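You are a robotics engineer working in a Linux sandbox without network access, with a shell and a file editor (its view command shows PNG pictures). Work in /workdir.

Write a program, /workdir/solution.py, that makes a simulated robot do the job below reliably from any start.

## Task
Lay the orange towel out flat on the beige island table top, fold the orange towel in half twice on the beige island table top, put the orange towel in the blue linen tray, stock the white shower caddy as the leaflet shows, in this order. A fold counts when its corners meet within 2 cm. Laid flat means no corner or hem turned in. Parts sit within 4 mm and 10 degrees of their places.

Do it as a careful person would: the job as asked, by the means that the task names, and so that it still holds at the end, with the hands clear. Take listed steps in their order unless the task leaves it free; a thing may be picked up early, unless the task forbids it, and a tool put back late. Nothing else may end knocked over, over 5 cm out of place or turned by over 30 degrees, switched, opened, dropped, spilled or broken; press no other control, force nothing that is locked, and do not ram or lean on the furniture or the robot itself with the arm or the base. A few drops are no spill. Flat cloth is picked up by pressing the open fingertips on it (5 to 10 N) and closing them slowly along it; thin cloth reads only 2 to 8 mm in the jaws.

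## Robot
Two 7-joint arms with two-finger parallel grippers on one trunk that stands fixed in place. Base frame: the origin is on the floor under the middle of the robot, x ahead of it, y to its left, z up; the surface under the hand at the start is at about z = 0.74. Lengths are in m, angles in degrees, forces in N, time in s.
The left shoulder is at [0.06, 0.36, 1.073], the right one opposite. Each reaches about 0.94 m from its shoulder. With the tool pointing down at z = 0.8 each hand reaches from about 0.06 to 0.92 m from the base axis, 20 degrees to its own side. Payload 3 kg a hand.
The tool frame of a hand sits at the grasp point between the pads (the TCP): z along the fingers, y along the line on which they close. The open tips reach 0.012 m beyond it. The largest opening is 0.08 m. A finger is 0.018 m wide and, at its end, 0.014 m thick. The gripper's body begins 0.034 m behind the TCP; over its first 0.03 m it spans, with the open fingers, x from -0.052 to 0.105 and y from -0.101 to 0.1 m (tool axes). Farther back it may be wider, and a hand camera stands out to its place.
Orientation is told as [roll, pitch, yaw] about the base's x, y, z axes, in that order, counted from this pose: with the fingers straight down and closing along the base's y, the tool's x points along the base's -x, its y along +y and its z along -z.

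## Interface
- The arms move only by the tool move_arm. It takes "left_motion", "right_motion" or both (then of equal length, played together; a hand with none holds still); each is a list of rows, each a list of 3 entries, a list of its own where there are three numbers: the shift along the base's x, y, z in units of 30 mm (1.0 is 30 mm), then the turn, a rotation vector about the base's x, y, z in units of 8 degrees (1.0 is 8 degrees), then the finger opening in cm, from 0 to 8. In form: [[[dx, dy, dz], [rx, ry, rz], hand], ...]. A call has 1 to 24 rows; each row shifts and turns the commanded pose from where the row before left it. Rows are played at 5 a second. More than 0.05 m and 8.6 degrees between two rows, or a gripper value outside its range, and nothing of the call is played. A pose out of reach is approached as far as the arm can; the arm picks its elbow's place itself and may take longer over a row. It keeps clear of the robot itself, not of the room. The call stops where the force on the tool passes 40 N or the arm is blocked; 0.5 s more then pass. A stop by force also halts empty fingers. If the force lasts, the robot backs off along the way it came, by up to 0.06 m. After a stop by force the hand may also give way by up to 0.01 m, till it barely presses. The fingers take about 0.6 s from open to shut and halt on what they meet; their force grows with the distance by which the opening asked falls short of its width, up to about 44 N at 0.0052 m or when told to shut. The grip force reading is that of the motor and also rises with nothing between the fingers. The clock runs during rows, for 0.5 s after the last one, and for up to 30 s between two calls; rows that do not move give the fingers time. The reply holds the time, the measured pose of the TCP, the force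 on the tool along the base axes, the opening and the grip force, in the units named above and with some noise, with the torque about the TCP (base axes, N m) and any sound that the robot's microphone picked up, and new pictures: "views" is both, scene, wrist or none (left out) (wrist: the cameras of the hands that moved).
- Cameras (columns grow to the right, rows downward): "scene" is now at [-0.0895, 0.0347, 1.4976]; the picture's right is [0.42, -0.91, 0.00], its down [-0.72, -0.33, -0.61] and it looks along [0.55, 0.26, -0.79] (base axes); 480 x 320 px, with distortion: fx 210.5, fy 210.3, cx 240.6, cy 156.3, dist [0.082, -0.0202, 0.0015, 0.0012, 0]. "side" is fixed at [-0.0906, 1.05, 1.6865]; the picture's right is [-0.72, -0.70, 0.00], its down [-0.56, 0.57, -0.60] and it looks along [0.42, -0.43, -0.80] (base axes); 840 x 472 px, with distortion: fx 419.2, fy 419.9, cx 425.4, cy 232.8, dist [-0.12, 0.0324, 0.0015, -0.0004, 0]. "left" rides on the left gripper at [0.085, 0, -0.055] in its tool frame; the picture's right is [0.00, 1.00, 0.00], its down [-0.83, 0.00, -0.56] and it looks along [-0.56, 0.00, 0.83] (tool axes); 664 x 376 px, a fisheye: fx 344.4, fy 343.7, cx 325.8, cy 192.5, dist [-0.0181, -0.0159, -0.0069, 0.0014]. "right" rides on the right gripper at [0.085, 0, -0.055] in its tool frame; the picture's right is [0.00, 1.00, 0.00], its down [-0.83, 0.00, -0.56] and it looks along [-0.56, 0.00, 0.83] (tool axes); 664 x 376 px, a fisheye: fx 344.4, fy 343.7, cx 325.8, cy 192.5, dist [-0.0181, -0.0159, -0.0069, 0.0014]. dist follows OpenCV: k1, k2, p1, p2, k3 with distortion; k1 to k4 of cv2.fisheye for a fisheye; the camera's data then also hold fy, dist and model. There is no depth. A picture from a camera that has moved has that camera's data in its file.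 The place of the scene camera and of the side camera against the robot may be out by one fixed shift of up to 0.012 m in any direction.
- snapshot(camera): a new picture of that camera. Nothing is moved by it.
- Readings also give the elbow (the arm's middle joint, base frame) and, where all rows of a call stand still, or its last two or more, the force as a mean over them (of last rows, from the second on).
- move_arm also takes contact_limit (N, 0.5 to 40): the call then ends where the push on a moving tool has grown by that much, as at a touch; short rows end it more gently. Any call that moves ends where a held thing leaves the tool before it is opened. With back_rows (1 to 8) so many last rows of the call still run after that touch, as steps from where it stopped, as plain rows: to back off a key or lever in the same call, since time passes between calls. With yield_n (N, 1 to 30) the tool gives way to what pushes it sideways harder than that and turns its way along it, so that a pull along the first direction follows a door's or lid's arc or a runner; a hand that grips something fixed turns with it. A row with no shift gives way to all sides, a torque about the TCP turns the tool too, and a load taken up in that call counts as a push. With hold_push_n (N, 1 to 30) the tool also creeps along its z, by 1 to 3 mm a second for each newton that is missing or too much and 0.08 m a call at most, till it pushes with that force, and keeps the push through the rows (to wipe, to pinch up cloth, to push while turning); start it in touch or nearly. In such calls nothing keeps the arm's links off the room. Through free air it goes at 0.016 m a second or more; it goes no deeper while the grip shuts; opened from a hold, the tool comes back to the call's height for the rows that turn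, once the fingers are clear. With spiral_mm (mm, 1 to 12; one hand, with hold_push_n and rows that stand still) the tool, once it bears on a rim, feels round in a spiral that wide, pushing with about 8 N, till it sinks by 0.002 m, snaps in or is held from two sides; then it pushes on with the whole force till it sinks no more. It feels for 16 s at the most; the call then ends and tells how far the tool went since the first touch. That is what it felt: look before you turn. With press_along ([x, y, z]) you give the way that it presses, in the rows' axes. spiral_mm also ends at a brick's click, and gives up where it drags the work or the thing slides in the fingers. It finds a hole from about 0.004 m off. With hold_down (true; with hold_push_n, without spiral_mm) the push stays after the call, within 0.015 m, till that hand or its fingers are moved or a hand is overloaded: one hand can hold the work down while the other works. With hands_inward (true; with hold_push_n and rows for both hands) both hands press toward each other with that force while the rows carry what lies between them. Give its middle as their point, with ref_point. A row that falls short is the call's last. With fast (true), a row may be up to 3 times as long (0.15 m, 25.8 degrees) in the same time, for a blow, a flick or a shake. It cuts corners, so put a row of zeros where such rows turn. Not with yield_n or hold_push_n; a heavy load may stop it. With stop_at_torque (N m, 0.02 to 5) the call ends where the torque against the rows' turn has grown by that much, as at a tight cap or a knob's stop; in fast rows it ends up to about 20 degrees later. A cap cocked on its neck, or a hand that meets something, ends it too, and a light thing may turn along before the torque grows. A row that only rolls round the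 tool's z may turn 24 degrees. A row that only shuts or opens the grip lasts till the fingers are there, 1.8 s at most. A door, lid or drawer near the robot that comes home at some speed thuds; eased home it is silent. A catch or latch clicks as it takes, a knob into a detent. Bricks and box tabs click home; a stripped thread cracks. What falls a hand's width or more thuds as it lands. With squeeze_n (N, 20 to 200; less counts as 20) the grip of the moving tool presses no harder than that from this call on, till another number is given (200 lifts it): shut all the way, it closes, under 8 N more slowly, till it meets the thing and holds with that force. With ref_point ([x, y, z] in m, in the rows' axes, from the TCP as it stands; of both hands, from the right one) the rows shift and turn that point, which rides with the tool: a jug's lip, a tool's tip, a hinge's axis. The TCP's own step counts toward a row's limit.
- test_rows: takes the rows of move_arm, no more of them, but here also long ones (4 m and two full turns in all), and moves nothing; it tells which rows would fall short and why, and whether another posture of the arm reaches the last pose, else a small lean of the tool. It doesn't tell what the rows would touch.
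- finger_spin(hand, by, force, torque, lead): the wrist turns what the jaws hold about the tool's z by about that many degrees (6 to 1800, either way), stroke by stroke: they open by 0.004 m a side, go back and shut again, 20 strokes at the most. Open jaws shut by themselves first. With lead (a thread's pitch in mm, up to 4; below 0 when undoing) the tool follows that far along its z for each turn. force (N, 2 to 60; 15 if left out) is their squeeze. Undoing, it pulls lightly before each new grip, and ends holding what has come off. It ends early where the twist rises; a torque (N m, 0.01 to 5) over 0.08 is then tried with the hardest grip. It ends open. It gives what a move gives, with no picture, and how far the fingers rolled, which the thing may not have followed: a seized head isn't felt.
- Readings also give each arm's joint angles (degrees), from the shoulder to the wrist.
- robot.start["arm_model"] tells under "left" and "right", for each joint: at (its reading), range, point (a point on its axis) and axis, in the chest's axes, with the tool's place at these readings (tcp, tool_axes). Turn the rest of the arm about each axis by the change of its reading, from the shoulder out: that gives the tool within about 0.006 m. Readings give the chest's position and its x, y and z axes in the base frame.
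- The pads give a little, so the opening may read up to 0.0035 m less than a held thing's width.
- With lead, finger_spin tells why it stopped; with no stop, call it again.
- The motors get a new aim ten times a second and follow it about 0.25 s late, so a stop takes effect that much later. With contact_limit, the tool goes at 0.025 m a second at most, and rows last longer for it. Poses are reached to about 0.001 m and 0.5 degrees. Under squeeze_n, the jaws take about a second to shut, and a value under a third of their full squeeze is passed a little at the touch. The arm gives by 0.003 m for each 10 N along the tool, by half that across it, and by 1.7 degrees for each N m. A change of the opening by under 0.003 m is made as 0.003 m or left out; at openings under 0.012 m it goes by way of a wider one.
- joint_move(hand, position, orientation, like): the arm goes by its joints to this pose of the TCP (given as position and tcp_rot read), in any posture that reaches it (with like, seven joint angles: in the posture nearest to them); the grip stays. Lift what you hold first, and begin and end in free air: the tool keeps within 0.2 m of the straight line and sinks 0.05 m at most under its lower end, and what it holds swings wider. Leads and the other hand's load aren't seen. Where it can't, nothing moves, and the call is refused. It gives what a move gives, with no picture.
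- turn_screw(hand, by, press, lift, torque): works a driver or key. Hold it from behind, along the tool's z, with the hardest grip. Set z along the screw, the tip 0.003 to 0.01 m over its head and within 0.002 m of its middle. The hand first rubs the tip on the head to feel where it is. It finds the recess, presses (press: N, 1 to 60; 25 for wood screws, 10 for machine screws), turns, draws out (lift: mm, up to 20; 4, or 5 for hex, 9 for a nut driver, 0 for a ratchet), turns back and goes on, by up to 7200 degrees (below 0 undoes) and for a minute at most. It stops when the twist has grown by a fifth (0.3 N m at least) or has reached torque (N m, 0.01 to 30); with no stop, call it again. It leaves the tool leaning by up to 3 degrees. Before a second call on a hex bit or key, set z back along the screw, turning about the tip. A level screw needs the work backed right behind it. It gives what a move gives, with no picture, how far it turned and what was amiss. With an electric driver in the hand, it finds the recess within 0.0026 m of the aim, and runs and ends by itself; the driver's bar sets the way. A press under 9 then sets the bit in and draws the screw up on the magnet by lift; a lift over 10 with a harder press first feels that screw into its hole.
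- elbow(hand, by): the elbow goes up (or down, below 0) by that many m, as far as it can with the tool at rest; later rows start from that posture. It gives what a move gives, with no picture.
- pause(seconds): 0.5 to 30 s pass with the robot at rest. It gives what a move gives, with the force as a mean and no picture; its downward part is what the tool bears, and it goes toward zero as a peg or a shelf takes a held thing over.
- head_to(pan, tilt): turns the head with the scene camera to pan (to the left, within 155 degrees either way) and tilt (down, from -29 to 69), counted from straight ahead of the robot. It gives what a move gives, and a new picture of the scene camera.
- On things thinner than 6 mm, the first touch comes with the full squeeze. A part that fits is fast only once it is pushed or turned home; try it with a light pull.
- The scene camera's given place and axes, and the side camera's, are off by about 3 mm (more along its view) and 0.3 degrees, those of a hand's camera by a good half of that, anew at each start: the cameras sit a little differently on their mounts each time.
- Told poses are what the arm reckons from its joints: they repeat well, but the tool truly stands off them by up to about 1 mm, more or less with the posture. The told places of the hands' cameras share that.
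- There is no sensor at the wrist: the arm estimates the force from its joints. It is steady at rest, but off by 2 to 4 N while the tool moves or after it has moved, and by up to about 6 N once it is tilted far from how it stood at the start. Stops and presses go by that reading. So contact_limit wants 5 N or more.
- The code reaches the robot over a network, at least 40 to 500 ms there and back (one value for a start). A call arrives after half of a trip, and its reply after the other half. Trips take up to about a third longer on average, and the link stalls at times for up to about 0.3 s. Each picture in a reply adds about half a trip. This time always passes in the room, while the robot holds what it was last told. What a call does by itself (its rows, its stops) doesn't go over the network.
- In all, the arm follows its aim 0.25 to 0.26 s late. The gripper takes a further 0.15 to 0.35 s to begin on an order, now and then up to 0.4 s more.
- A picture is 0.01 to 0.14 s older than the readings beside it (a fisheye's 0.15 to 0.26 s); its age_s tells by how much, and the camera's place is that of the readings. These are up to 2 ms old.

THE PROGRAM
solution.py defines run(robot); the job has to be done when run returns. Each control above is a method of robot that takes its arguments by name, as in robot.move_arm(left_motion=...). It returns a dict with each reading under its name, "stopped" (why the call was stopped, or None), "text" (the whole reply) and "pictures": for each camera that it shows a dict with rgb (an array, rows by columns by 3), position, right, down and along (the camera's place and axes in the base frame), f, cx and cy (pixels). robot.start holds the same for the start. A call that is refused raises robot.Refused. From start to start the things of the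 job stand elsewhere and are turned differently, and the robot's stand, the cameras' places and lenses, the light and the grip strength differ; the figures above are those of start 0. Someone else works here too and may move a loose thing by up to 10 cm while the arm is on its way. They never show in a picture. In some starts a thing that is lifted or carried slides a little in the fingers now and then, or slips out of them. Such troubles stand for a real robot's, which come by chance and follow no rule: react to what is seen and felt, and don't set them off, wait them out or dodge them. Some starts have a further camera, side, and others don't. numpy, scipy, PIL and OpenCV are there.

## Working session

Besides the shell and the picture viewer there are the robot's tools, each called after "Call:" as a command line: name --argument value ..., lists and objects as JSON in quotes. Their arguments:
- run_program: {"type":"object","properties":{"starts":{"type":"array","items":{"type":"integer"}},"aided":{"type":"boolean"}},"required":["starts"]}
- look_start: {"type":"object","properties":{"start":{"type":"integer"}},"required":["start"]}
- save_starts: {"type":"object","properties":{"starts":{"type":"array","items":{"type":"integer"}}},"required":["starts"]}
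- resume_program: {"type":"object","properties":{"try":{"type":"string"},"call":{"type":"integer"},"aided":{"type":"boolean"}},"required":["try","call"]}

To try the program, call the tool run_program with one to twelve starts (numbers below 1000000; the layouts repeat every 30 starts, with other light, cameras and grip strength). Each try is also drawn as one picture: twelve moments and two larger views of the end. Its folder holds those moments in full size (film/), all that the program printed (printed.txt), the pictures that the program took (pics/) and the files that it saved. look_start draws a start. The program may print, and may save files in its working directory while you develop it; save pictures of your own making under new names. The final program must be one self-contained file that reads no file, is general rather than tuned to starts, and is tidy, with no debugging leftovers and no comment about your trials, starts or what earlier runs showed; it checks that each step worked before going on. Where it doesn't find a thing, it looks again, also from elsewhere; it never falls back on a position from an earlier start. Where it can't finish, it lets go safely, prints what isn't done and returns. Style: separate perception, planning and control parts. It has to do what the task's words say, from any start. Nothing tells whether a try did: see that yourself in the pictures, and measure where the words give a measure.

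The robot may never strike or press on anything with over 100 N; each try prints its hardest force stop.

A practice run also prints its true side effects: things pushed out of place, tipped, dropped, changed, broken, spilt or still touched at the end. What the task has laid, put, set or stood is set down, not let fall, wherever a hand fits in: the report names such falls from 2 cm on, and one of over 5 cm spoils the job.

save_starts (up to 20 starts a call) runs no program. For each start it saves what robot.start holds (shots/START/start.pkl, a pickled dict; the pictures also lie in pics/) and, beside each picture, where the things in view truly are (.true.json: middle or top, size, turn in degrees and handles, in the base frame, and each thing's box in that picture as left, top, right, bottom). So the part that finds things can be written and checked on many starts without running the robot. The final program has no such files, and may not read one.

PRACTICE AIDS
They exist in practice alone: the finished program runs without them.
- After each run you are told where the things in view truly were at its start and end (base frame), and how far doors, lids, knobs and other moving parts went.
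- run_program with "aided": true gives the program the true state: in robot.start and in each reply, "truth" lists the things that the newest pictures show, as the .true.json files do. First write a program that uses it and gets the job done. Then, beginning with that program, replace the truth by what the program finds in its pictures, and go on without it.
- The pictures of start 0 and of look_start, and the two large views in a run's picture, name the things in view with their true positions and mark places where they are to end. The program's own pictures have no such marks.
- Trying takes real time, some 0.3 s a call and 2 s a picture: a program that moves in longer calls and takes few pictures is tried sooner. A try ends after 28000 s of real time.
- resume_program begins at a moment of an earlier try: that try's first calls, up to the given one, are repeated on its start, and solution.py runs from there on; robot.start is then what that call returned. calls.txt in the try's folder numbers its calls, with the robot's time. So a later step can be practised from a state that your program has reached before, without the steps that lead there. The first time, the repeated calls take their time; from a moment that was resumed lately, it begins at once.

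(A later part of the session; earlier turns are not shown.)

```bash
cd /workdir && cat src/e_towel.py src/z_dev.py dev/x2.py dev/ms.py dev/lg.sh dev/lib2.py
```

```text
class TowelWork:
    """Laying the towel flat, folding it and putting it in the tray."""

    LAYER = 0.004
    FINGERTIP = 0.0135

    def __init__(self, arms, table):
        self.arms, self.table, self.spot = arms, table, table.spot

    # ---- Small skills --------------------------------------------------------------------------------

    def look(self, near, distance=0.48, z=TABLE_Z + 0.004):
        """The towel's outline from above, by the hand that gets the steeper view."""
        arms = self.arms
        for _ in range(3):
            poses = {hand: viewpoint(hand, at_height(near, z), 90 * side, distance) for hand, side in INWARD.items()}
            hand = min(poses, key=lambda either: INWARD[either] * poses[either][1][1, 2] + 0.1 * (either == RIGHT))
            arms.travel({hand: poses[hand], OTHER[hand]: self.table.rest(OTHER[hand])}, grip=OPEN, within=0.1)
            outline = Outline(arms.look(hand), "orange", z)
            if not outline.hidden.any() or norm((outline.middle - near)[:2]) < 0.04:
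                break
            near = outline.middle
        return outline

    def pinch(self, poses, layers=1, opening=0.055):
        """Press the open fingertips on the cloth and close them along it, till they hold all its layers."""
        arms, hands = self.arms, list(poses)
        poses = {hand: (at_height(place, TABLE_Z + self.FINGERTIP + layers * 0.0046), rotation)
                 for hand, (place, rotation) in poses.items()}
        arms.travel({hand: raised(pose, 0.06) for hand, pose in poses.items()}, height=0.88, grip=opening, within=0.012)
        for attempt in range(3):
            arms.move({hand: raised(pose, 0.012) for hand, pose in poses.items()}, poses, grip=opening, within=0.015)
            arms.fingers(hands, [opening] * (2 + layers) + [SHUT] * 2, hold_push_n=(8, 10, 15, 20)[layers - 1] + 3 * attempt)
            if all(arms.opening(hand) > (layers - 0.3) * self.LAYER for hand in hands):
                return
            arms.fingers(hands, [SHUT, opening, opening], hold_push_n=6)
            arms.move({hand: raised(arms.pose(hand), 0.02) for hand in hands})
            opening = min(OPEN, opening + 0.008)
        raise Trouble("the fingers did not get hold of the cloth")

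    def pinch_corner(self, hand, corner):
        """Pinch a corner, turned from its bisector as far as it takes to keep clear of the other hand."""
        for change in (0, 20, -20, 40, -40):
            grasp = corner_grasp(hand, corner, change)
            if self.arms.reaches(hand, [raised(grasp, height) for height in (0.16, 0.13, 0.1, 0.07, 0.04, 0.01)]):
                return self.pinch({hand: grasp})
        raise Trouble(f"the {hand} hand cannot get at the corner")

    def release(self, hands, openings=(0.04,)):
        self.arms.fingers(hands, openings)
        self.arms.move({hand: raised(self.arms.pose(hand), 0.08) for hand in hands}, within=0.05)

    def stretch(self, goal):
        """Move the hands apart till the cloth between them is taut; returns their distance."""
        self.arms.move(goal, contact_limit=5, within=0.05)
        return norm(self.arms.place(LEFT) - self.arms.place(RIGHT))

    def slide(self, start, end, yaw, turn_by=0.0, layers=1):
        """Press the open fingertips on the cloth and take it along over the table."""
        arms = self.arms
        start, end = (at_height(place, TABLE_Z + self.FINGERTIP + layers * 0.0046) for place in (start, end))
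        hand = min(INWARD, key=lambda either: strain(either, (end, tool())) + 0.01 * (either == RIGHT))
        yaw = min(yaw, yaw - 180, yaw + 180, key=lambda either: abs(either + turn_by / 2 - middle_yaw(hand, end)))
        first = (start, tool(yaw) if turn_by else pressing(hand, end, yaw, 0)[1])
        arms.travel({hand: raised(first, 0.06), OTHER[hand]: self.table.rest(OTHER[hand])}, height=0.88, grip=OPEN)
        arms.follow(hand, raised(first, 0.012), first)
        push = 2 + 2 * layers
        arms.fingers([hand], [OPEN] * 3, hold_push_n=push)
        arms.follow(hand, (at_height(end, arms.place(hand)[2]), turn(turn_by * Z) @ first[1]), step=0.01, hold_push_n=push)
        arms.follow(hand, raised(arms.pose(hand), 0.08), within=0.05)

    def gather(self):
        """Lay whatever cloth the hands hold down in the lane, and let go."""
        arms = self.arms
        hands = [hand for hand in INWARD if arms.holds(hand)]
        for hand in set(INWARD) - set(hands):
            arms.fingers([hand], [OPEN])
            arms.unwind(hand, self.table.rest(hand))
        if hands:
            def goal(ahead, z):
                middle = self.spot(ahead, 0, z)
                return apart(middle, 0.2) if len(hands) == 2 else {hands[0]: eased(hands[0], middle, 90 * INWARD[hands[0]])}

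            arms.move({hand: raised(arms.pose(hand), max(0.0, 1.0 - arms.place(hand)[2])) for hand in hands},
                      goal(0.25, 1.25), goal(0.3, 1.15), goal(0.12, 0.80), within=0.1)
            self.release(hands)

    # ---- Laying it flat ------------------------------------------------------------------------------

    def lay_flat(self):
        """Draw the towel up over the table's edge by a short hem till it lies flat; returns its rectangle.

        A corner that was pinched on the wrong face comes out twisted.  The trailing corners come out
        clean, though, and by way of them the far corners get clean too.
        """
        outline = None
        for _ in range(8):
            try:
                outline = outline or self.look(self.spot(0.24, 0.02, 0))
                sheet, near_hem = flat_sheet(outline), short_hem(outline, 0, self.table)
                if sheet:
                    return sheet
                if near_hem:
                    self.take_corners(near_hem, -45)
                    self.lay_toward_robot()
                    outline = self.look(self.spot(0.16, 0, 0))
                far_hem = short_hem(outline, 180, self.table)
                if far_hem:
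                    self.take_corners(far_hem, 45)
                else:
                    self.take_short_hem(self.take_diagonal(outline))
                self.draw_over_edge()
                outline = self.pull_in()
            except Trouble as trouble:
                print(f"Laying the towel flat, once more: {trouble}")
                self.gather()
                outline = None
        raise Trouble("the towel could not be laid flat")

    def take_diagonal(self, outline):
        """Pick the towel up and pass it from hand to hand by its lowest corner, till they hold a diagonal."""
        arms = self.arms
        grasps = ((hand, corner_grasp(hand, corner)) for corner in outline.corners() for hand in INWARD
                  if self.table.is_free(corner.tip))
        holder, grasp = next((each for each in grasps if not strain(*each)), (None, None))
        if holder is None:
            raise Trouble("no part of the towel's rim is in reach")
        arms.travel({OTHER[holder]: self.table.rest(OTHER[holder])})
        self.pinch({holder: grasp})
        for _ in range(4):
            length = self.take_lowest_corner(holder)
            arms.move({hand: raised(arms.pose(hand), 0.04 if hand == holder else 0.12) for hand in INWARD})
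            if length > 0.48:
                return length
            arms.move(apart(self.spot(0.16, -0.06, 1.15), min(0.3, length - 0.1)), within=0.05)
            arms.fingers([holder], [OPEN])
            arms.follow(holder, raised(arms.pose(holder), 0.05), self.table.rest(holder), within=0.05)
            holder = OTHER[holder]
        raise Trouble("the towel does not come to hang by a corner")

    def take_lowest_corner(self, holder):
        """Trail the hanging towel's end on the table and pinch it; returns how far down it hung."""
        arms, spot, taker, away = self.arms, self.spot, OTHER[holder], -INWARD[holder]
        yaw, aside = -90 * away, -0.03 - 0.03 * away
        arms.follow(holder, raised(arms.pose(holder), 0.06))
        arms.move({holder: eased(holder, spot(0.2, -0.03, max(1.0, arms.place(holder)[2])), lean_and_yaw(holder, arms.pose(holder))[1]),
                   taker: arms.pose(taker)},
                  {holder: eased(holder, spot(0.16, aside, 1.33), yaw), taker: viewpoint(taker, spot(0.16, aside, 0.92), -yaw, 0.42, 75)},
                  within=0.06)
        arms.wait(holder, 4)
        length = hanging_length(arms.look(taker), arms.place(holder))
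        held = spot(0.16, aside + (0.14 + 0.24 * length) * away, TABLE_Z + max(0.12, length - 0.18))
        arms.follow(holder, eased(holder, spot(0.16, aside, TABLE_Z + length + 0.03), yaw), eased(holder, held, yaw), step=0.03)
        view = arms.look_from(taker, viewpoint(taker, spot(0.16, aside, TABLE_Z), -yaw, 0.31, 20))
        tails = [corner for corner in Outline(view, "orange", TABLE_Z + 0.005).corners()
                 if (held - corner.tip)[1] * away > 0.08 and self.table.is_free(corner.tip)]
        if not tails:
            raise Trouble("the trailing corner does not show")
        self.pinch_corner(taker, min(tails, key=lambda corner: corner.tip[1] * away + 0.0005 * corner.flaw))
        return length

    def take_short_hem(self, length):
        """Lay the stretched diagonal down so that the free corners spread out, and take the nearer one."""
        arms, spot = self.arms, self.spot

        def diagonal(ahead, z, size, aside=-0.27, yaw=90):
            end = spot(ahead, aside, z)
            return {RIGHT: eased(RIGHT, end, yaw), LEFT: eased(LEFT, end + turn(20 * X) @ Y * size, -90)}

        arms.move(diagonal(0.30, 1.03, length - 0.08, -0.25))
        size = self.stretch(diagonal(0.30, 1.02, length + 0.06, -0.32)) - 0.02
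        if size < 0.45:
            raise Trouble("the hands do not hold the two ends of a diagonal")
        arms.move(diagonal(0.39, 0.97, size), diagonal(0.38, 0.92, size), diagonal(0.28, 0.81, size),
                  diagonal(0.15, 0.80, size, yaw=60), step=0.03, within=0.05)
        held = arms.place(RIGHT)
        arms.follow(LEFT, eased(LEFT, spot(0.12, 0.18, 0.90), -90), eased(LEFT, spot(0.10, 0.15, 0.84), -90))
        self.release([LEFT], [0.06])
        view = arms.look_from(LEFT, viewpoint(LEFT, spot(0.27, -0.05, TABLE_Z), -90, 0.34, 20), grip=OPEN)
        flaps = [corner for corner in Outline(view, "orange", TABLE_Z + 0.004).corners() if self.table.is_free(corner.tip)
                 and corner.tip[0] > held[0] + 0.05 and abs(norm((corner.tip - held)[:2]) - 0.25) < 0.055]
        if not flaps:
            raise Trouble("the corner next to the held one does not show")
        self.pinch_corner(LEFT, flaps[0])
        arms.move({hand: raised(arms.pose(hand), 0.05) for hand in INWARD}, apart(spot(0.22, -0.14, 0.95), 0.22, 25),
                  apart(spot(0.2, -0.09, 1.1), 0.19, 30), within=0.05)

    def take_corners(self, hem, splay):
        arms = self.arms
        self.pinch({hand: corner_grasp(hand, corner) for hand, corner in hem.items()})
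        gap = norm(arms.place(LEFT) - arms.place(RIGHT))
        arms.move({hand: raised(arms.pose(hand), 0.05) for hand in hem}, apart(self.spot(0.18, 0, 1.0), gap - 0.02, splay), within=0.05)

    def hang(self, splay):
        """Let the towel hang from the hem between the hands, and pull that hem taut; returns the hands' distance."""
        self.arms.move(apart(self.spot(0.18, 0, 1.27), 0.19, splay), within=0.05)
        self.arms.wait(LEFT, 3)
        gap = self.stretch(apart(self.spot(0.18, 0, 1.27), 0.32, splay)) - 0.006
        if gap > 0.29:
            raise Trouble("the hands do not hold the two ends of a short hem")
        return gap

    def lay_toward_robot(self):
        """Trail the free hem over the table, so that it lies straight with its corners in reach of both hands."""
        gap = self.hang(-30)
        self.arms.move(apart(self.spot(0.42, 0, 1.23), gap, -30), within=0.1)
        self.arms.move(*(apart(self.spot(ahead, 0, z), gap, -30) for ahead, z in
                         ((0.34, 1.185), (0.12, 1.12), (0.04, 1.0), (0.03, 0.88), (0.06, 0.79))), step=0.03, within=0.05)
        self.release(list(INWARD))

    def draw_over_edge(self):
        """Hang the towel before the table and draw it up over the front edge, which smooths it."""
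        arms, spot, gap = self.arms, self.spot, self.hang(45)
        arms.move(apart(spot(-0.04, 0, 1.27), gap, 45), step=0.03)
        arms.wait(LEFT, 3)
        farthest = max(ahead for ahead in np.arange(0.2, 0.44, 0.01)
                       if all(pose[1][2, 2] < -0.99 for pose in apart(spot(ahead, 0, 0.765), gap, 45).values()))
        arc = [spot(radius * np.cos(np.radians(angle)), 0, TABLE_Z + radius * np.sin(np.radians(angle)))
               for angle, radius in ((95, 0.32), (70, 0.29), (45, 0.28), (22, 0.28))]
        arms.move(*(apart(middle, gap, 45) for middle in (*arc, spot(farthest - 0.03, 0, 0.78), spot(farthest, 0, 0.76))), step=0.03)
        arms.fingers(list(INWARD), [SHUT] * 2, hold_push_n=4)
        arms.move({hand: (arms.place(hand) - Y * side * 0.004, arms.pose(hand)[1]) for hand, side in INWARD.items()},
                  grip=0.055, step=0.002, hold_push_n=4)
        self.release(list(INWARD), [0.055])

    def pull_in(self):
        """Slide the towel on till none of it hangs over the front edge; returns its outline."""
        edge, lane = self.table.edge, self.table.lane
        reach = max(x for x in np.arange(0.4, 1.0, 0.01) for hand in INWARD
                    if not strain(hand, (np.array([x, lane, 0.755]), tool(0, -20))))
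        for _ in range(4):
            outline = self.look(self.spot(0.24, 0, 0))
            far = np.percentile(outline.points[:, 0], 88)
            if outline.points[:, 0].min() > edge - 0.002 or far > edge + TOWEL_LENGTH + 0.03:
                break
            shift = max(0.02, edge + TOWEL_LENGTH + 0.016 - far)
            x = min(far - 0.05, reach - shift)
            across = outline.points[np.abs(outline.points[:, 0] - x) < 0.02, 1]
            self.slide(np.array([x, (across.min() + across.max()) / 2, 0]), np.array([x + shift, lane, 0]), 0)
        return outline

    # ---- Folding it ----------------------------------------------------------------------------------

    def fold(self, sheet, layers, aside):
        """Pinch up the middle line, let both halves hang before the table and draw them up over its edge."""
        arms, spot = self.arms, self.spot
        half, gap = sheet.size[0] / 2, max(0.178, sheet.size[1] - 0.056)
        self.pinch(along_crease(at_height(sheet.middle, 0.76), gap, yaw=sheet.yaw), layers, 0.05 if layers == 1 else 0.06)
        top, low, pitch = TABLE_Z + half + 0.04, 0.828, 50

        def crease(ahead, z, angle):
            return along_crease(spot(ahead, aside, z), gap, angle)

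        arms.move(along_crease(at_height(sheet.middle, 0.85), gap, yaw=sheet.yaw), crease(sheet.middle[0] - self.table.edge, top, 0),
                  crease(0.07, top, 30), crease(-0.03, top, pitch), step=0.03)
        arms.move(crease(-0.03, low + 0.01, pitch), step=0.04)
        arms.move(*(crease(ahead, low, pitch) for ahead in np.linspace(0.015, half + 0.02, 4)), step=0.02)
        arms.move(crease(half + 0.06, 0.785, 20), crease(half + 0.085, 0.768 + 0.004 * layers, 10), step=0.03)
        self.release(list(INWARD), [0.03])
        return spot(half / 2 + 0.085, aside, 0)

    def turn_quarter(self, sheet):
        """Turn the once folded towel so that its hems point to the tray."""
        self.slide(sheet.middle, self.spot(0.2, 0.02, 0), sheet.yaw - 90, 94 - sheet.yaw, layers=2)
        return self.spot(0.2, 0.02, 0)

    # ---- Putting it away -----------------------------------------------------------------------------

    def put_in_tray(self, stack):
        """Take all four layers at the hems and draw the stack over the tray's front wall."""
        arms, tray = self.arms, self.table.tray
        inward = stack.rotation[:, 1]
        grip = stack.middle - inward * (stack.size[1] / 2 - 0.033)
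        arms.travel({LEFT: self.table.rest(LEFT)})
        self.pinch({RIGHT: pressing(RIGHT, grip, stack.yaw, 0)}, layers=4, opening=OPEN)
        start, yaw = arms.pose(RIGHT), tray.yaw + 90

        def over_tray(ahead, z):
            return eased(RIGHT, at_height(tray.middle + tray.rotation[:, 0] * ahead, z), yaw)

        arms.follow(RIGHT, (at_height(grip + inward * 0.03, 0.86), start[1]),
                    eased(RIGHT, at_height(grip + inward * 0.08, 1.02), stack.yaw), over_tray(-0.12, 1.02),
                    over_tray(-0.225, 1.02), step=0.03)
        arms.follow(RIGHT, *(over_tray(*each) for each in ((-0.225, 0.86), (-0.19, 0.83), (-0.07, 0.825), (0.115, 0.815))), step=0.025)
        arms.follow(RIGHT, *(over_tray(*each) for each in ((0.11, 0.80), (0.08, 0.778), (0.075, 0.767))), step=0.015)
        self.release([RIGHT], [0.02, 0.04, 0.06, OPEN])



# ---------------- dev ----------------
import os, pickle, time, traceback, functools
np.set_printoptions(precision=3, suppress=True, linewidth=200)
_log = open('log.txt', 'w'); _T0 = time.time()
START = int(os.getcwd().split('start')[-1]) if 'start' in os.getcwd() else 0
def print(*a): _log.write(' '.join(str(x) for x in a) + '\n'); _log.flush()
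class Spy:
    def __init__(s, r): s.r = r; s.start = r.start; s.Refused = r.Refused; s.n = 0; s.truth = {}; s.last = r.start; s.tag = ''
    def __getattr__(s, name):
        def call(**kw):
            out = getattr(s.r, name)(**kw); s.n += 1
            if 'time' in out and 'left_position' in out: s.last = out
            if name in ('move_arm', 'joint_move'):
                hs = [h for h in ('left', 'right') if h + '_motion' in kw or kw.get('hand') == h]
                print(f'  {s.n} t={out["time"]:.0f}', name[0], {k: v for k, v in kw.items() if 'motion' not in k and name == 'move_arm'} or '',
                      *[f'{h[0]}: {out[h+"_position"]} {out[h+"_tcp_rot"]} F{out[h+"_ft_force"]} o={out[h+"_opening"]} j={[round(j) for j in out[h+"_joint angles"]]}' for h in hs], (out['stopped'] or '')[:90])
                extra = [l for l in out['text'].split('\n') if not l.startswith(('time', 'left_', 'right_', 'chest', 'head', 'stopped', 'truth', 'stops so')) and l.strip() and 'joints allow' not in l]
                if extra and not out['stopped']: print('    TEXT', ' | '.join(extra)[:300])
            if name == 'test_rows': print(f'  {s.n} test', out['text'][:200])
            if out.get('pictures'):
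                cam = next(iter(out['pictures'])); tr = {t['name']: t for t in out.get('truth') or [] if 'centre' in t}; s.truth.update(tr)
                pickle.dump(dict(pictures=dict(out['pictures']), truth=out.get('truth'), opening=s.last.get(cam + '_opening'), reading={k: v for k, v in s.last.items() if k.startswith(('left', 'right'))}, mount=np.array(ARMS[0].mounts[cam]) if ARMS and cam in ('left', 'right') else None), open(f'snap_{s.n:03d}_{cam}_{s.tag}.pkl', 'wb'))
                t = tr.get('orange towel')
                print(f'  {s.n} snap {cam} {s.tag}', *( [t['own_corners'], t['lies_open'], t['top_z']] if t and s.tag[:2] != 'c_' else []))
            return out
        return call
ARMS = []; SPY = []
def brief(v):
    if isinstance(v, Corner): return f"C({v.tip[:2]} {v.inward:.0f} {v.flaw:.0f})"
    if isinstance(v, Rectangle): return f'Rect(mid={v.middle[:2]} yaw={v.yaw:.1f} size={v.size*1000} ext={v.extent*1000} gaps={v.corner_gaps*1000} bulge={v.bulge*1000:.1f} whole={v.whole})'
    if isinstance(v, Outline): return f'Outline(mid={v.middle[:2]} area={v.area/0.141:.3f} hidden={v.hidden.sum()})'
    if isinstance(v, Item): return v.colour
    if isinstance(v, Table): return f'Table(edge={v.edge:.4f} lane={v.lane:.4f} {brief(v.tray)})'
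    if isinstance(v, tuple) and len(v) == 2 and getattr(v[1], 'shape', 0) == (3, 3):
        return f'P({np.round(v[0],4).tolist()} z={np.round(v[1][:,2],2).tolist()} x={heading(v[1][:,0]):.1f})'
    if isinstance(v, dict): return '{' + ', '.join(f'{brief(k)}: {brief(x)}' for k, x in v.items()) + '}'
    if isinstance(v, (list, tuple)): return '[' + ', '.join(brief(x) for x in v[:8]) + ']'
    if isinstance(v, float): return f'{v:.4f}'
    return str(v) if isinstance(v, (np.ndarray, str, int, type(None))) else type(v).__name__
def trace(cls, prefix=''):
    for name, f in list(vars(cls).items()):
        if callable(f) and not name.startswith('_') and not isinstance(f, staticmethod):
            def w(self, *a, _f=f, _n=name, **k):
                old = SPY[0].tag; SPY[0].tag = prefix + _n
                print(f'> {_n}', *map(brief, a), *[f'{x}={brief(y)}' for x, y in k.items()], f'real={time.time()-_T0:.0f}')
                try: r = _f(self, *a, **k)
                except Trouble as e: print(f'! {_n}: {e}'); raise
                finally: SPY[0].tag = old
                if r is not None: print(f'< {_n}', brief(r))
                return r
            setattr(cls, name, w)
_init = Arms.__init__
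def _i(self, robot): _init(self, robot); ARMS.append(self)
Arms.__init__ = _i
trace(TowelWork)
if 'CaddyWork' in globals(): trace(CaddyWork, 'c_')
def rect(o):
    try: r = Rectangle(o); print('RECT', brief(r)); return r
    except Trouble as e: print('RECT none')
_real_run = globals().get('run')
def run(robot):
    spy = Spy(robot); SPY.append(spy)
    try: (globals().get('trial') or _real_run)(spy)
    except Exception: print(traceback.format_exc())
    print('END', spy.last['time'], f'real={time.time()-_T0:.0f}')
_look = TowelWork.look
def look(self, *a, **k):
    o = _look(self, *a, **k); rect(o); print('CORNERS', [(c.tip[:2].round(3).tolist(), round(c.inward), round(c.flaw)) for c in o.corners()]); return o
TowelWork.look = look
_pinch = TowelWork.pinch
def pinch(self, poses, *a, **k):
    _pinch(self, poses, *a, **k); SPY[0].tag = 'held'
    for h in poses: self.arms.look(h)
    if SPY[0].last['time'] > 215: raise RuntimeError('enough')
TowelWork.pinch = pinch
def trial(robot):
    arms = Arms(robot); table = survey_table(arms); print(brief(table))
    w = TowelWork(arms, table)
    w.lay_flat()
import sys,re; sys.path.insert(0,'/workdir/dev')
from sheet import *
# ms.py RUN starts(or all) tagglob[,..] ncols W [top]
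pre=sys.argv[1]; which=sys.argv[2]; tags=sys.argv[3].split(','); n=int(sys.argv[4]); W=int(sys.argv[5]); TOP=len(sys.argv)>6
ims=[]
for d in sorted(glob.glob(f'/workdir/runs/{pre}*'),key=lambda d:int(d.split('start')[1])):
    s=d.split('start')[1]
    if which!='all' and s not in which.split(','): continue
    m=re.search(r'edge=([-\d.]+) lane=([-\d.]+)',open(d+'/log.txt').read()); o=[float(m.group(1))-0.282,float(m.group(2))-0.30] if m else [0,0]
    for tag in tags:
        t,_,sl=tag.partition('@'); fs=sorted(glob.glob(d+f'/snap*{t}.pkl'))
        if sl: fs=eval(f'fs[{sl}]')
        for f in fs:
            if TOP: im=top(f,0.24+o[0],0.82+o[0],-0.12*(sys.argv[6]=='w')+0.06*(sys.argv[6]!='w')+o[1],0.54+o[1],0.48/W)
            else:
                im=marked(f)[::-1,::-1]; im=cv2.resize(im,(W,int(W*im.shape[0]/im.shape[1])),interpolation=cv2.INTER_AREA)
            im=np.ascontiguousarray(im); cv2.putText(im,s+' '+f.split('snap_')[-1][:-4],(4,16),0,0.5,(255,0,0),2); ims.append(im)
save('a',tile(ims,n))
#!/bin/bash
# lg.sh RUN starts pattern width
for s in ${2//,/ }; do echo "== $s"; grep -hE "$3|Error" runs/$1_start$s/log.txt | sed 's/real=.*//' | cut -c1-${4:-150}; done
import sys,time,glob,pickle,re
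exec(''.join(open(f).read() for f in sorted(glob.glob('/workdir/src/[a-c]_*.py'))))
np.set_printoptions(precision=3,suppress=True,linewidth=200)
def save(n,im): cv2.imwrite('/workdir/tmp/'+n+'.png',np.ascontiguousarray(im[...,::-1]) if im.ndim==3 else im)
def L(f,mount=None):
    r=pickle.load(open(f,'rb')); m=mount if mount is not None else r.get('mount'); m=np.zeros(6) if m is None else m
    v=View(next(iter(r['pictures'].values())),r.get('opening') or 0.08,m); v.rec=r
    return v,{t['name']:t for t in r.get('truth') or [] if 'centre' in t}
from sheet import tile
```

```bash
cd /workdir && for s in 30 51 52 87 36 40; do echo "== $s"; grep -hE "^> pinch_corner|^! (take|hang|pinch)|^< take_lowest|^< stretch|^< hang|^RECT|^Laying" runs/033_start$s/log.txt | sed 's/real=.*//' | cut -c1-110 | tr '\n' '|' | sed 's/> pinch_corner/PC/g; s/< take_lowest_corner/len/g; s/< stretch/str/g'; echo; done; cat dev/sheet.py
```

```text
== 30
RECT Rect(mid=[0.532 0.337] yaw=2.4 size=[207.607 166.332] ext=[265.106 195.99 ] gaps=[49.601  4.083 20.443  6|PC right C([0.415 0.276] 64 30) |len 0.5153|str 0.4969|! take_short_hem: the corner next to the held one does not show|Laying the towel flat, once more: the corner next to the held one does not show|RECT Rect(mid=[0.484 0.34 ] yaw=-13.5 size=[258.389 166.826] ext=[301.824 187.708] gaps=[14.551 12.622 47.722 |PC right C([0.416 0.272] 86 91) |len 0.5193|str 0.4987|PC left C([0.541 0.241] -161 3) |str 0.2167|< hang 0.2107|RECT Rect(mid=[0.469 0.318] yaw=-0.2 size=[388.595 220.139] ext=[415.208 279.886] gaps=[39.453  0.478  3.979  |RECT Rect(mid=[0.533 0.319] yaw=-0.8 size=[475.268 218.056] ext=[484.624 282.34 ] gaps=[42.768  1.316  2.015  |PC right C([0.458 0.24 ] 110 26) |
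== 51
RECT Rect(mid=[0.584 0.237] yaw=1.8 size=[205.673 164.23 ] ext=[262.415 193.252] gaps=[49.03   3.76  19.981 13|PC right C([0.452 0.166] 58 28) |len 0.5031|str 0.4766|PC left C([0.576 0.109] -139 104) |! hang: the right hand lost what it held|Laying the towel flat, once more: the right hand lost what it held|RECT Rect(mid=[0.526 0.203] yaw=41.9 size=[185.414 193.568] ext=[236.568 214.854] gaps=[31.484  7.332 42.502  |PC right C([0.441 0.18 ] 54 8) |len 0.4978|str 0.4344|! take_short_hem: the hands do not hold the two ends of a diagonal|Laying the towel flat, once more: the hands do not hold the two ends of a diagonal|RECT Rect(mid=[0.518 0.231] yaw=0.9 size=[176.518 266.31 ] ext=[243.197 340.238] gaps=[20.708  2.027  9.468 34|PC right C([0.461 0.144] 87 3) |len 0.5326|str 0.5403|PC left C([0.611 0.118] -176 7) |str 0.2275|< hang 0.2215|RECT Rect(mid=[0.538 0.238] yaw=-10.4 size=[422.58  205.865] ext=[474.538 259.751] gaps=[25.014 11.031 16.82  |RECT Rect(mid=[0.591 0.226] yaw=-2.8 size=[461.138 211.782] ext=[485.547 269.674] gaps=[60.278  1.05   5.539  |
== 52
RECT Rect(mid=[ 0.686 -0.013] yaw=3.9 size=[202.604 167.281] ext=[261.526 196.694] gaps=[48.727  2.559 17.816 |PC right C([ 0.514 -0.126] 100 106) |len 0.5326|str 0.5320|PC left C([ 0.699 -0.143] -169 2) |str 0.2197|< hang 0.2137|RECT Rect(mid=[ 0.634 -0.033] yaw=-7.4 size=[375.803 178.013] ext=[442.31  279.449] gaps=[ 9.729  2.036  0.663|RECT Rect(mid=[ 0.688 -0.054] yaw=-7.0 size=[399.943 176.579] ext=[462.854 286.26 ] gaps=[ 6.206  1.524  1.521|RECT Rect(mid=[ 0.714 -0.055] yaw=-5.2 size=[397.314 176.963] ext=[459.943 287.561] gaps=[ 4.732  0.052  1.183|PC right C([ 0.531 -0.054] 31 25) |len 0.4386|PC left C([ 0.529 -0.082] -34 6) |len 0.4900|str 0.4708|! take_short_hem: the corner next to the held one does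 not show|Laying the towel flat, once more: the corner next to the held one does not show|RECT Rect(mid=[ 0.664 -0.035] yaw=7.3 size=[261.403 144.906] ext=[300.275 173.275] gaps=[26.977 78.058  3.719 |
== 87
RECT Rect(mid=[ 0.686 -0.008] yaw=3.4 size=[202.28  166.677] ext=[260.447 195.99 ] gaps=[48.394  2.287 18.153 |PC right C([ 0.537 -0.067] 119 32) |len 0.5133|str 0.4824|PC left C([ 0.765 -0.113] -155 1) |str 0.3148|! hang: the hands do not hold the two ends of a short hem|Laying the towel flat, once more: the hands do not hold the two ends of a short hem|RECT Rect(mid=[ 0.605 -0.054] yaw=-38.7 size=[180.374 189.074] ext=[243.466 231.894] gaps=[ 1.495 51.195  4.77|PC right C([ 0.571 -0.126] 81 3) |len 0.4409|PC left C([ 0.649 -0.052] -65 27) |len 0.5326|str 0.5179|PC left C([ 0.676 -0.125] -169 6) |str 0.2229|< hang 0.2169|RECT Rect(mid=[ 0.628 -0.029] yaw=-3.9 size=[407.424 211.174] ext=[469.67  246.584] gaps=[16.425  5.078 10.863|RECT Rect(mid=[ 0.639 -0.029] yaw=0.3 size=[421.298 214.048] ext=[481.804 252.131] gaps=[28.818  3.227  1.265 |RECT Rect(mid=[ 0.648 -0.032] yaw=-0.4 size=[435.622 213.69 ] ext=[486.308 251.311] gaps=[34.237  1.202  1.062|RECT Rect(mid=[ 0.659 -0.031] yaw=0.9 size=[459.683 214.905] ext=[489.26  256.263] gaps=[48.242  3.786  0.7   |! take_diagonal: no part of the towel's rim is in reach|Laying the towel flat, once more: no part of the towel's rim is in reach|RECT Rect(mid=[ 0.684 -0.036] yaw=-0.9 size=[458.239 214.799] ext=[487.245 254.263] gaps=[48.494  3.265  0.437|
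== 36
RECT Rect(mid=[0.532 0.34 ] yaw=2.1 size=[204.64  164.823] ext=[262.615 193.755] gaps=[48.163  4.083 19.899  4|PC right C([0.379 0.262] 123 23) |len 0.5326|str 0.5129|PC left C([0.57  0.211] -170 12) |str 0.2266|< hang 0.2206|RECT Rect(mid=[0.473 0.313] yaw=-3.4 size=[390.453 205.735] ext=[436.347 281.825] gaps=[25.424  0.614  4.342 2|RECT Rect(mid=[0.547 0.327] yaw=-6.3 size=[438.074 202.541] ext=[487.391 289.169] gaps=[22.3    0.765 12.725 3|! pinch: the right hand fell short of its goal|! take_diagonal: the right hand fell short of its goal|Laying the towel flat, once more: the right hand fell short of its goal|RECT Rect(mid=[0.547 0.327] yaw=-6.4 size=[437.972 201.53 ] ext=[487.74  288.553] gaps=[22.353  0.002 12.593 3|PC left C([0.452 0.315] -102 11) |len 0.5326|str 0.5315|PC left C([0.56  0.186] -173 5) |
== 40
RECT Rect(mid=[0.632 0.288] yaw=1.8 size=[206.089 164.198] ext=[262.186 192.223] gaps=[49.396  4.002 20.045 13|PC right C([0.465 0.213] 99 29) |len 0.5189|str 0.5316|PC left C([0.655 0.172] -166 8) |str 0.2152|< hang 0.2092|RECT Rect(mid=[0.541 0.248] yaw=-0.8 size=[324.934 284.051] ext=[334.3   288.701] gaps=[2.545 0.326 1.694 0.72|RECT Rect(mid=[0.625 0.256] yaw=-0.4 size=[473.708 289.688] ext=[476.68  295.666] gaps=[1.925 4.183 1.203 1.54|
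import sys,glob,pickle,numpy as np,cv2
sys.path.insert(0,'/workdir/dev')
from cam import *
def snap(f):
    r=pickle.load(open(f,'rb')); v=View(next(iter(r['pictures'].values()))); T=[t for t in r.get('truth',[]) or [] if t['name']=='orange towel']
    return v,(np.array(T[0]['own_corners']) if T else None)
def marked(f,scale=1):
    v,c=snap(f); im=cv2.resize(v.rgb,None,fx=scale,fy=scale,interpolation=cv2.INTER_CUBIC)
    if c is not None:
        for i,p in enumerate(v.project(c)*scale): cv2.circle(im,tuple(int(a) for a in p),6,(0,0,255),1); cv2.putText(im,str(i),(int(p[0])+6,int(p[1])),0,0.4,(0,0,255))
    return im
def top(f,x0=0.25,x1=0.85,y0=0.1,y1=0.58,res=0.0012,z=0.745):
    v,c=snap(f); im=v.ortho(x0,x1,y0,y1,z,res)
    if c is not None:
        for i,q in enumerate(v.on_plane(v.project(c),z)):
            p=(int((y1-q[1])/res),int((x1-q[0])/res)); cv2.circle(im,p,8,(0,0,255),1); cv2.putText(im,str(i),(p[0]+8,p[1]),0,0.4,(0,0,255))
    return im
def tile(ims,n):
    h=max(i.shape[0] for i in ims); w=max(i.shape[1] for i in ims)
    ims=[np.pad(i,((0,h-i.shape[0]),(0,w-i.shape[1]),(0,0))) for i in ims]
    while len(ims)%n: ims.append(ims[0]*0)
    return np.vstack([np.hstack(ims[i:i+n]) for i in range(0,len(ims),n)])
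```

```bash
cd /workdir && python dev/ms.py 033 all 'right_take_lowest_corner@1:2' 4 440 && ls runs/033_start30 | head -40
```

```text
calls.txt
film
film.png
log.txt
pics
printed.txt
snap_003_right_.pkl
snap_006_right_.pkl
snap_008_left_look.pkl
snap_013_left_held.pkl
snap_017_right_take_lowest_corner.pkl
snap_021_right_take_lowest_corner.pkl
snap_026_right_held.pkl
snap_036_left_take_short_hem.pkl
snap_045_left_look.pkl
snap_050_left_held.pkl
snap_054_right_take_lowest_corner.pkl
snap_058_right_take_lowest_corner.pkl
snap_063_right_held.pkl
snap_073_left_take_short_hem.pkl
snap_078_left_held.pkl
snap_092_left_look.pkl
snap_099_left_look.pkl
snap_104_left_held.pkl
snap_108_right_take_lowest_corner.pkl
snap_112_right_take_lowest_corner.pkl
snap_117_right_held.pkl
solution.py
```

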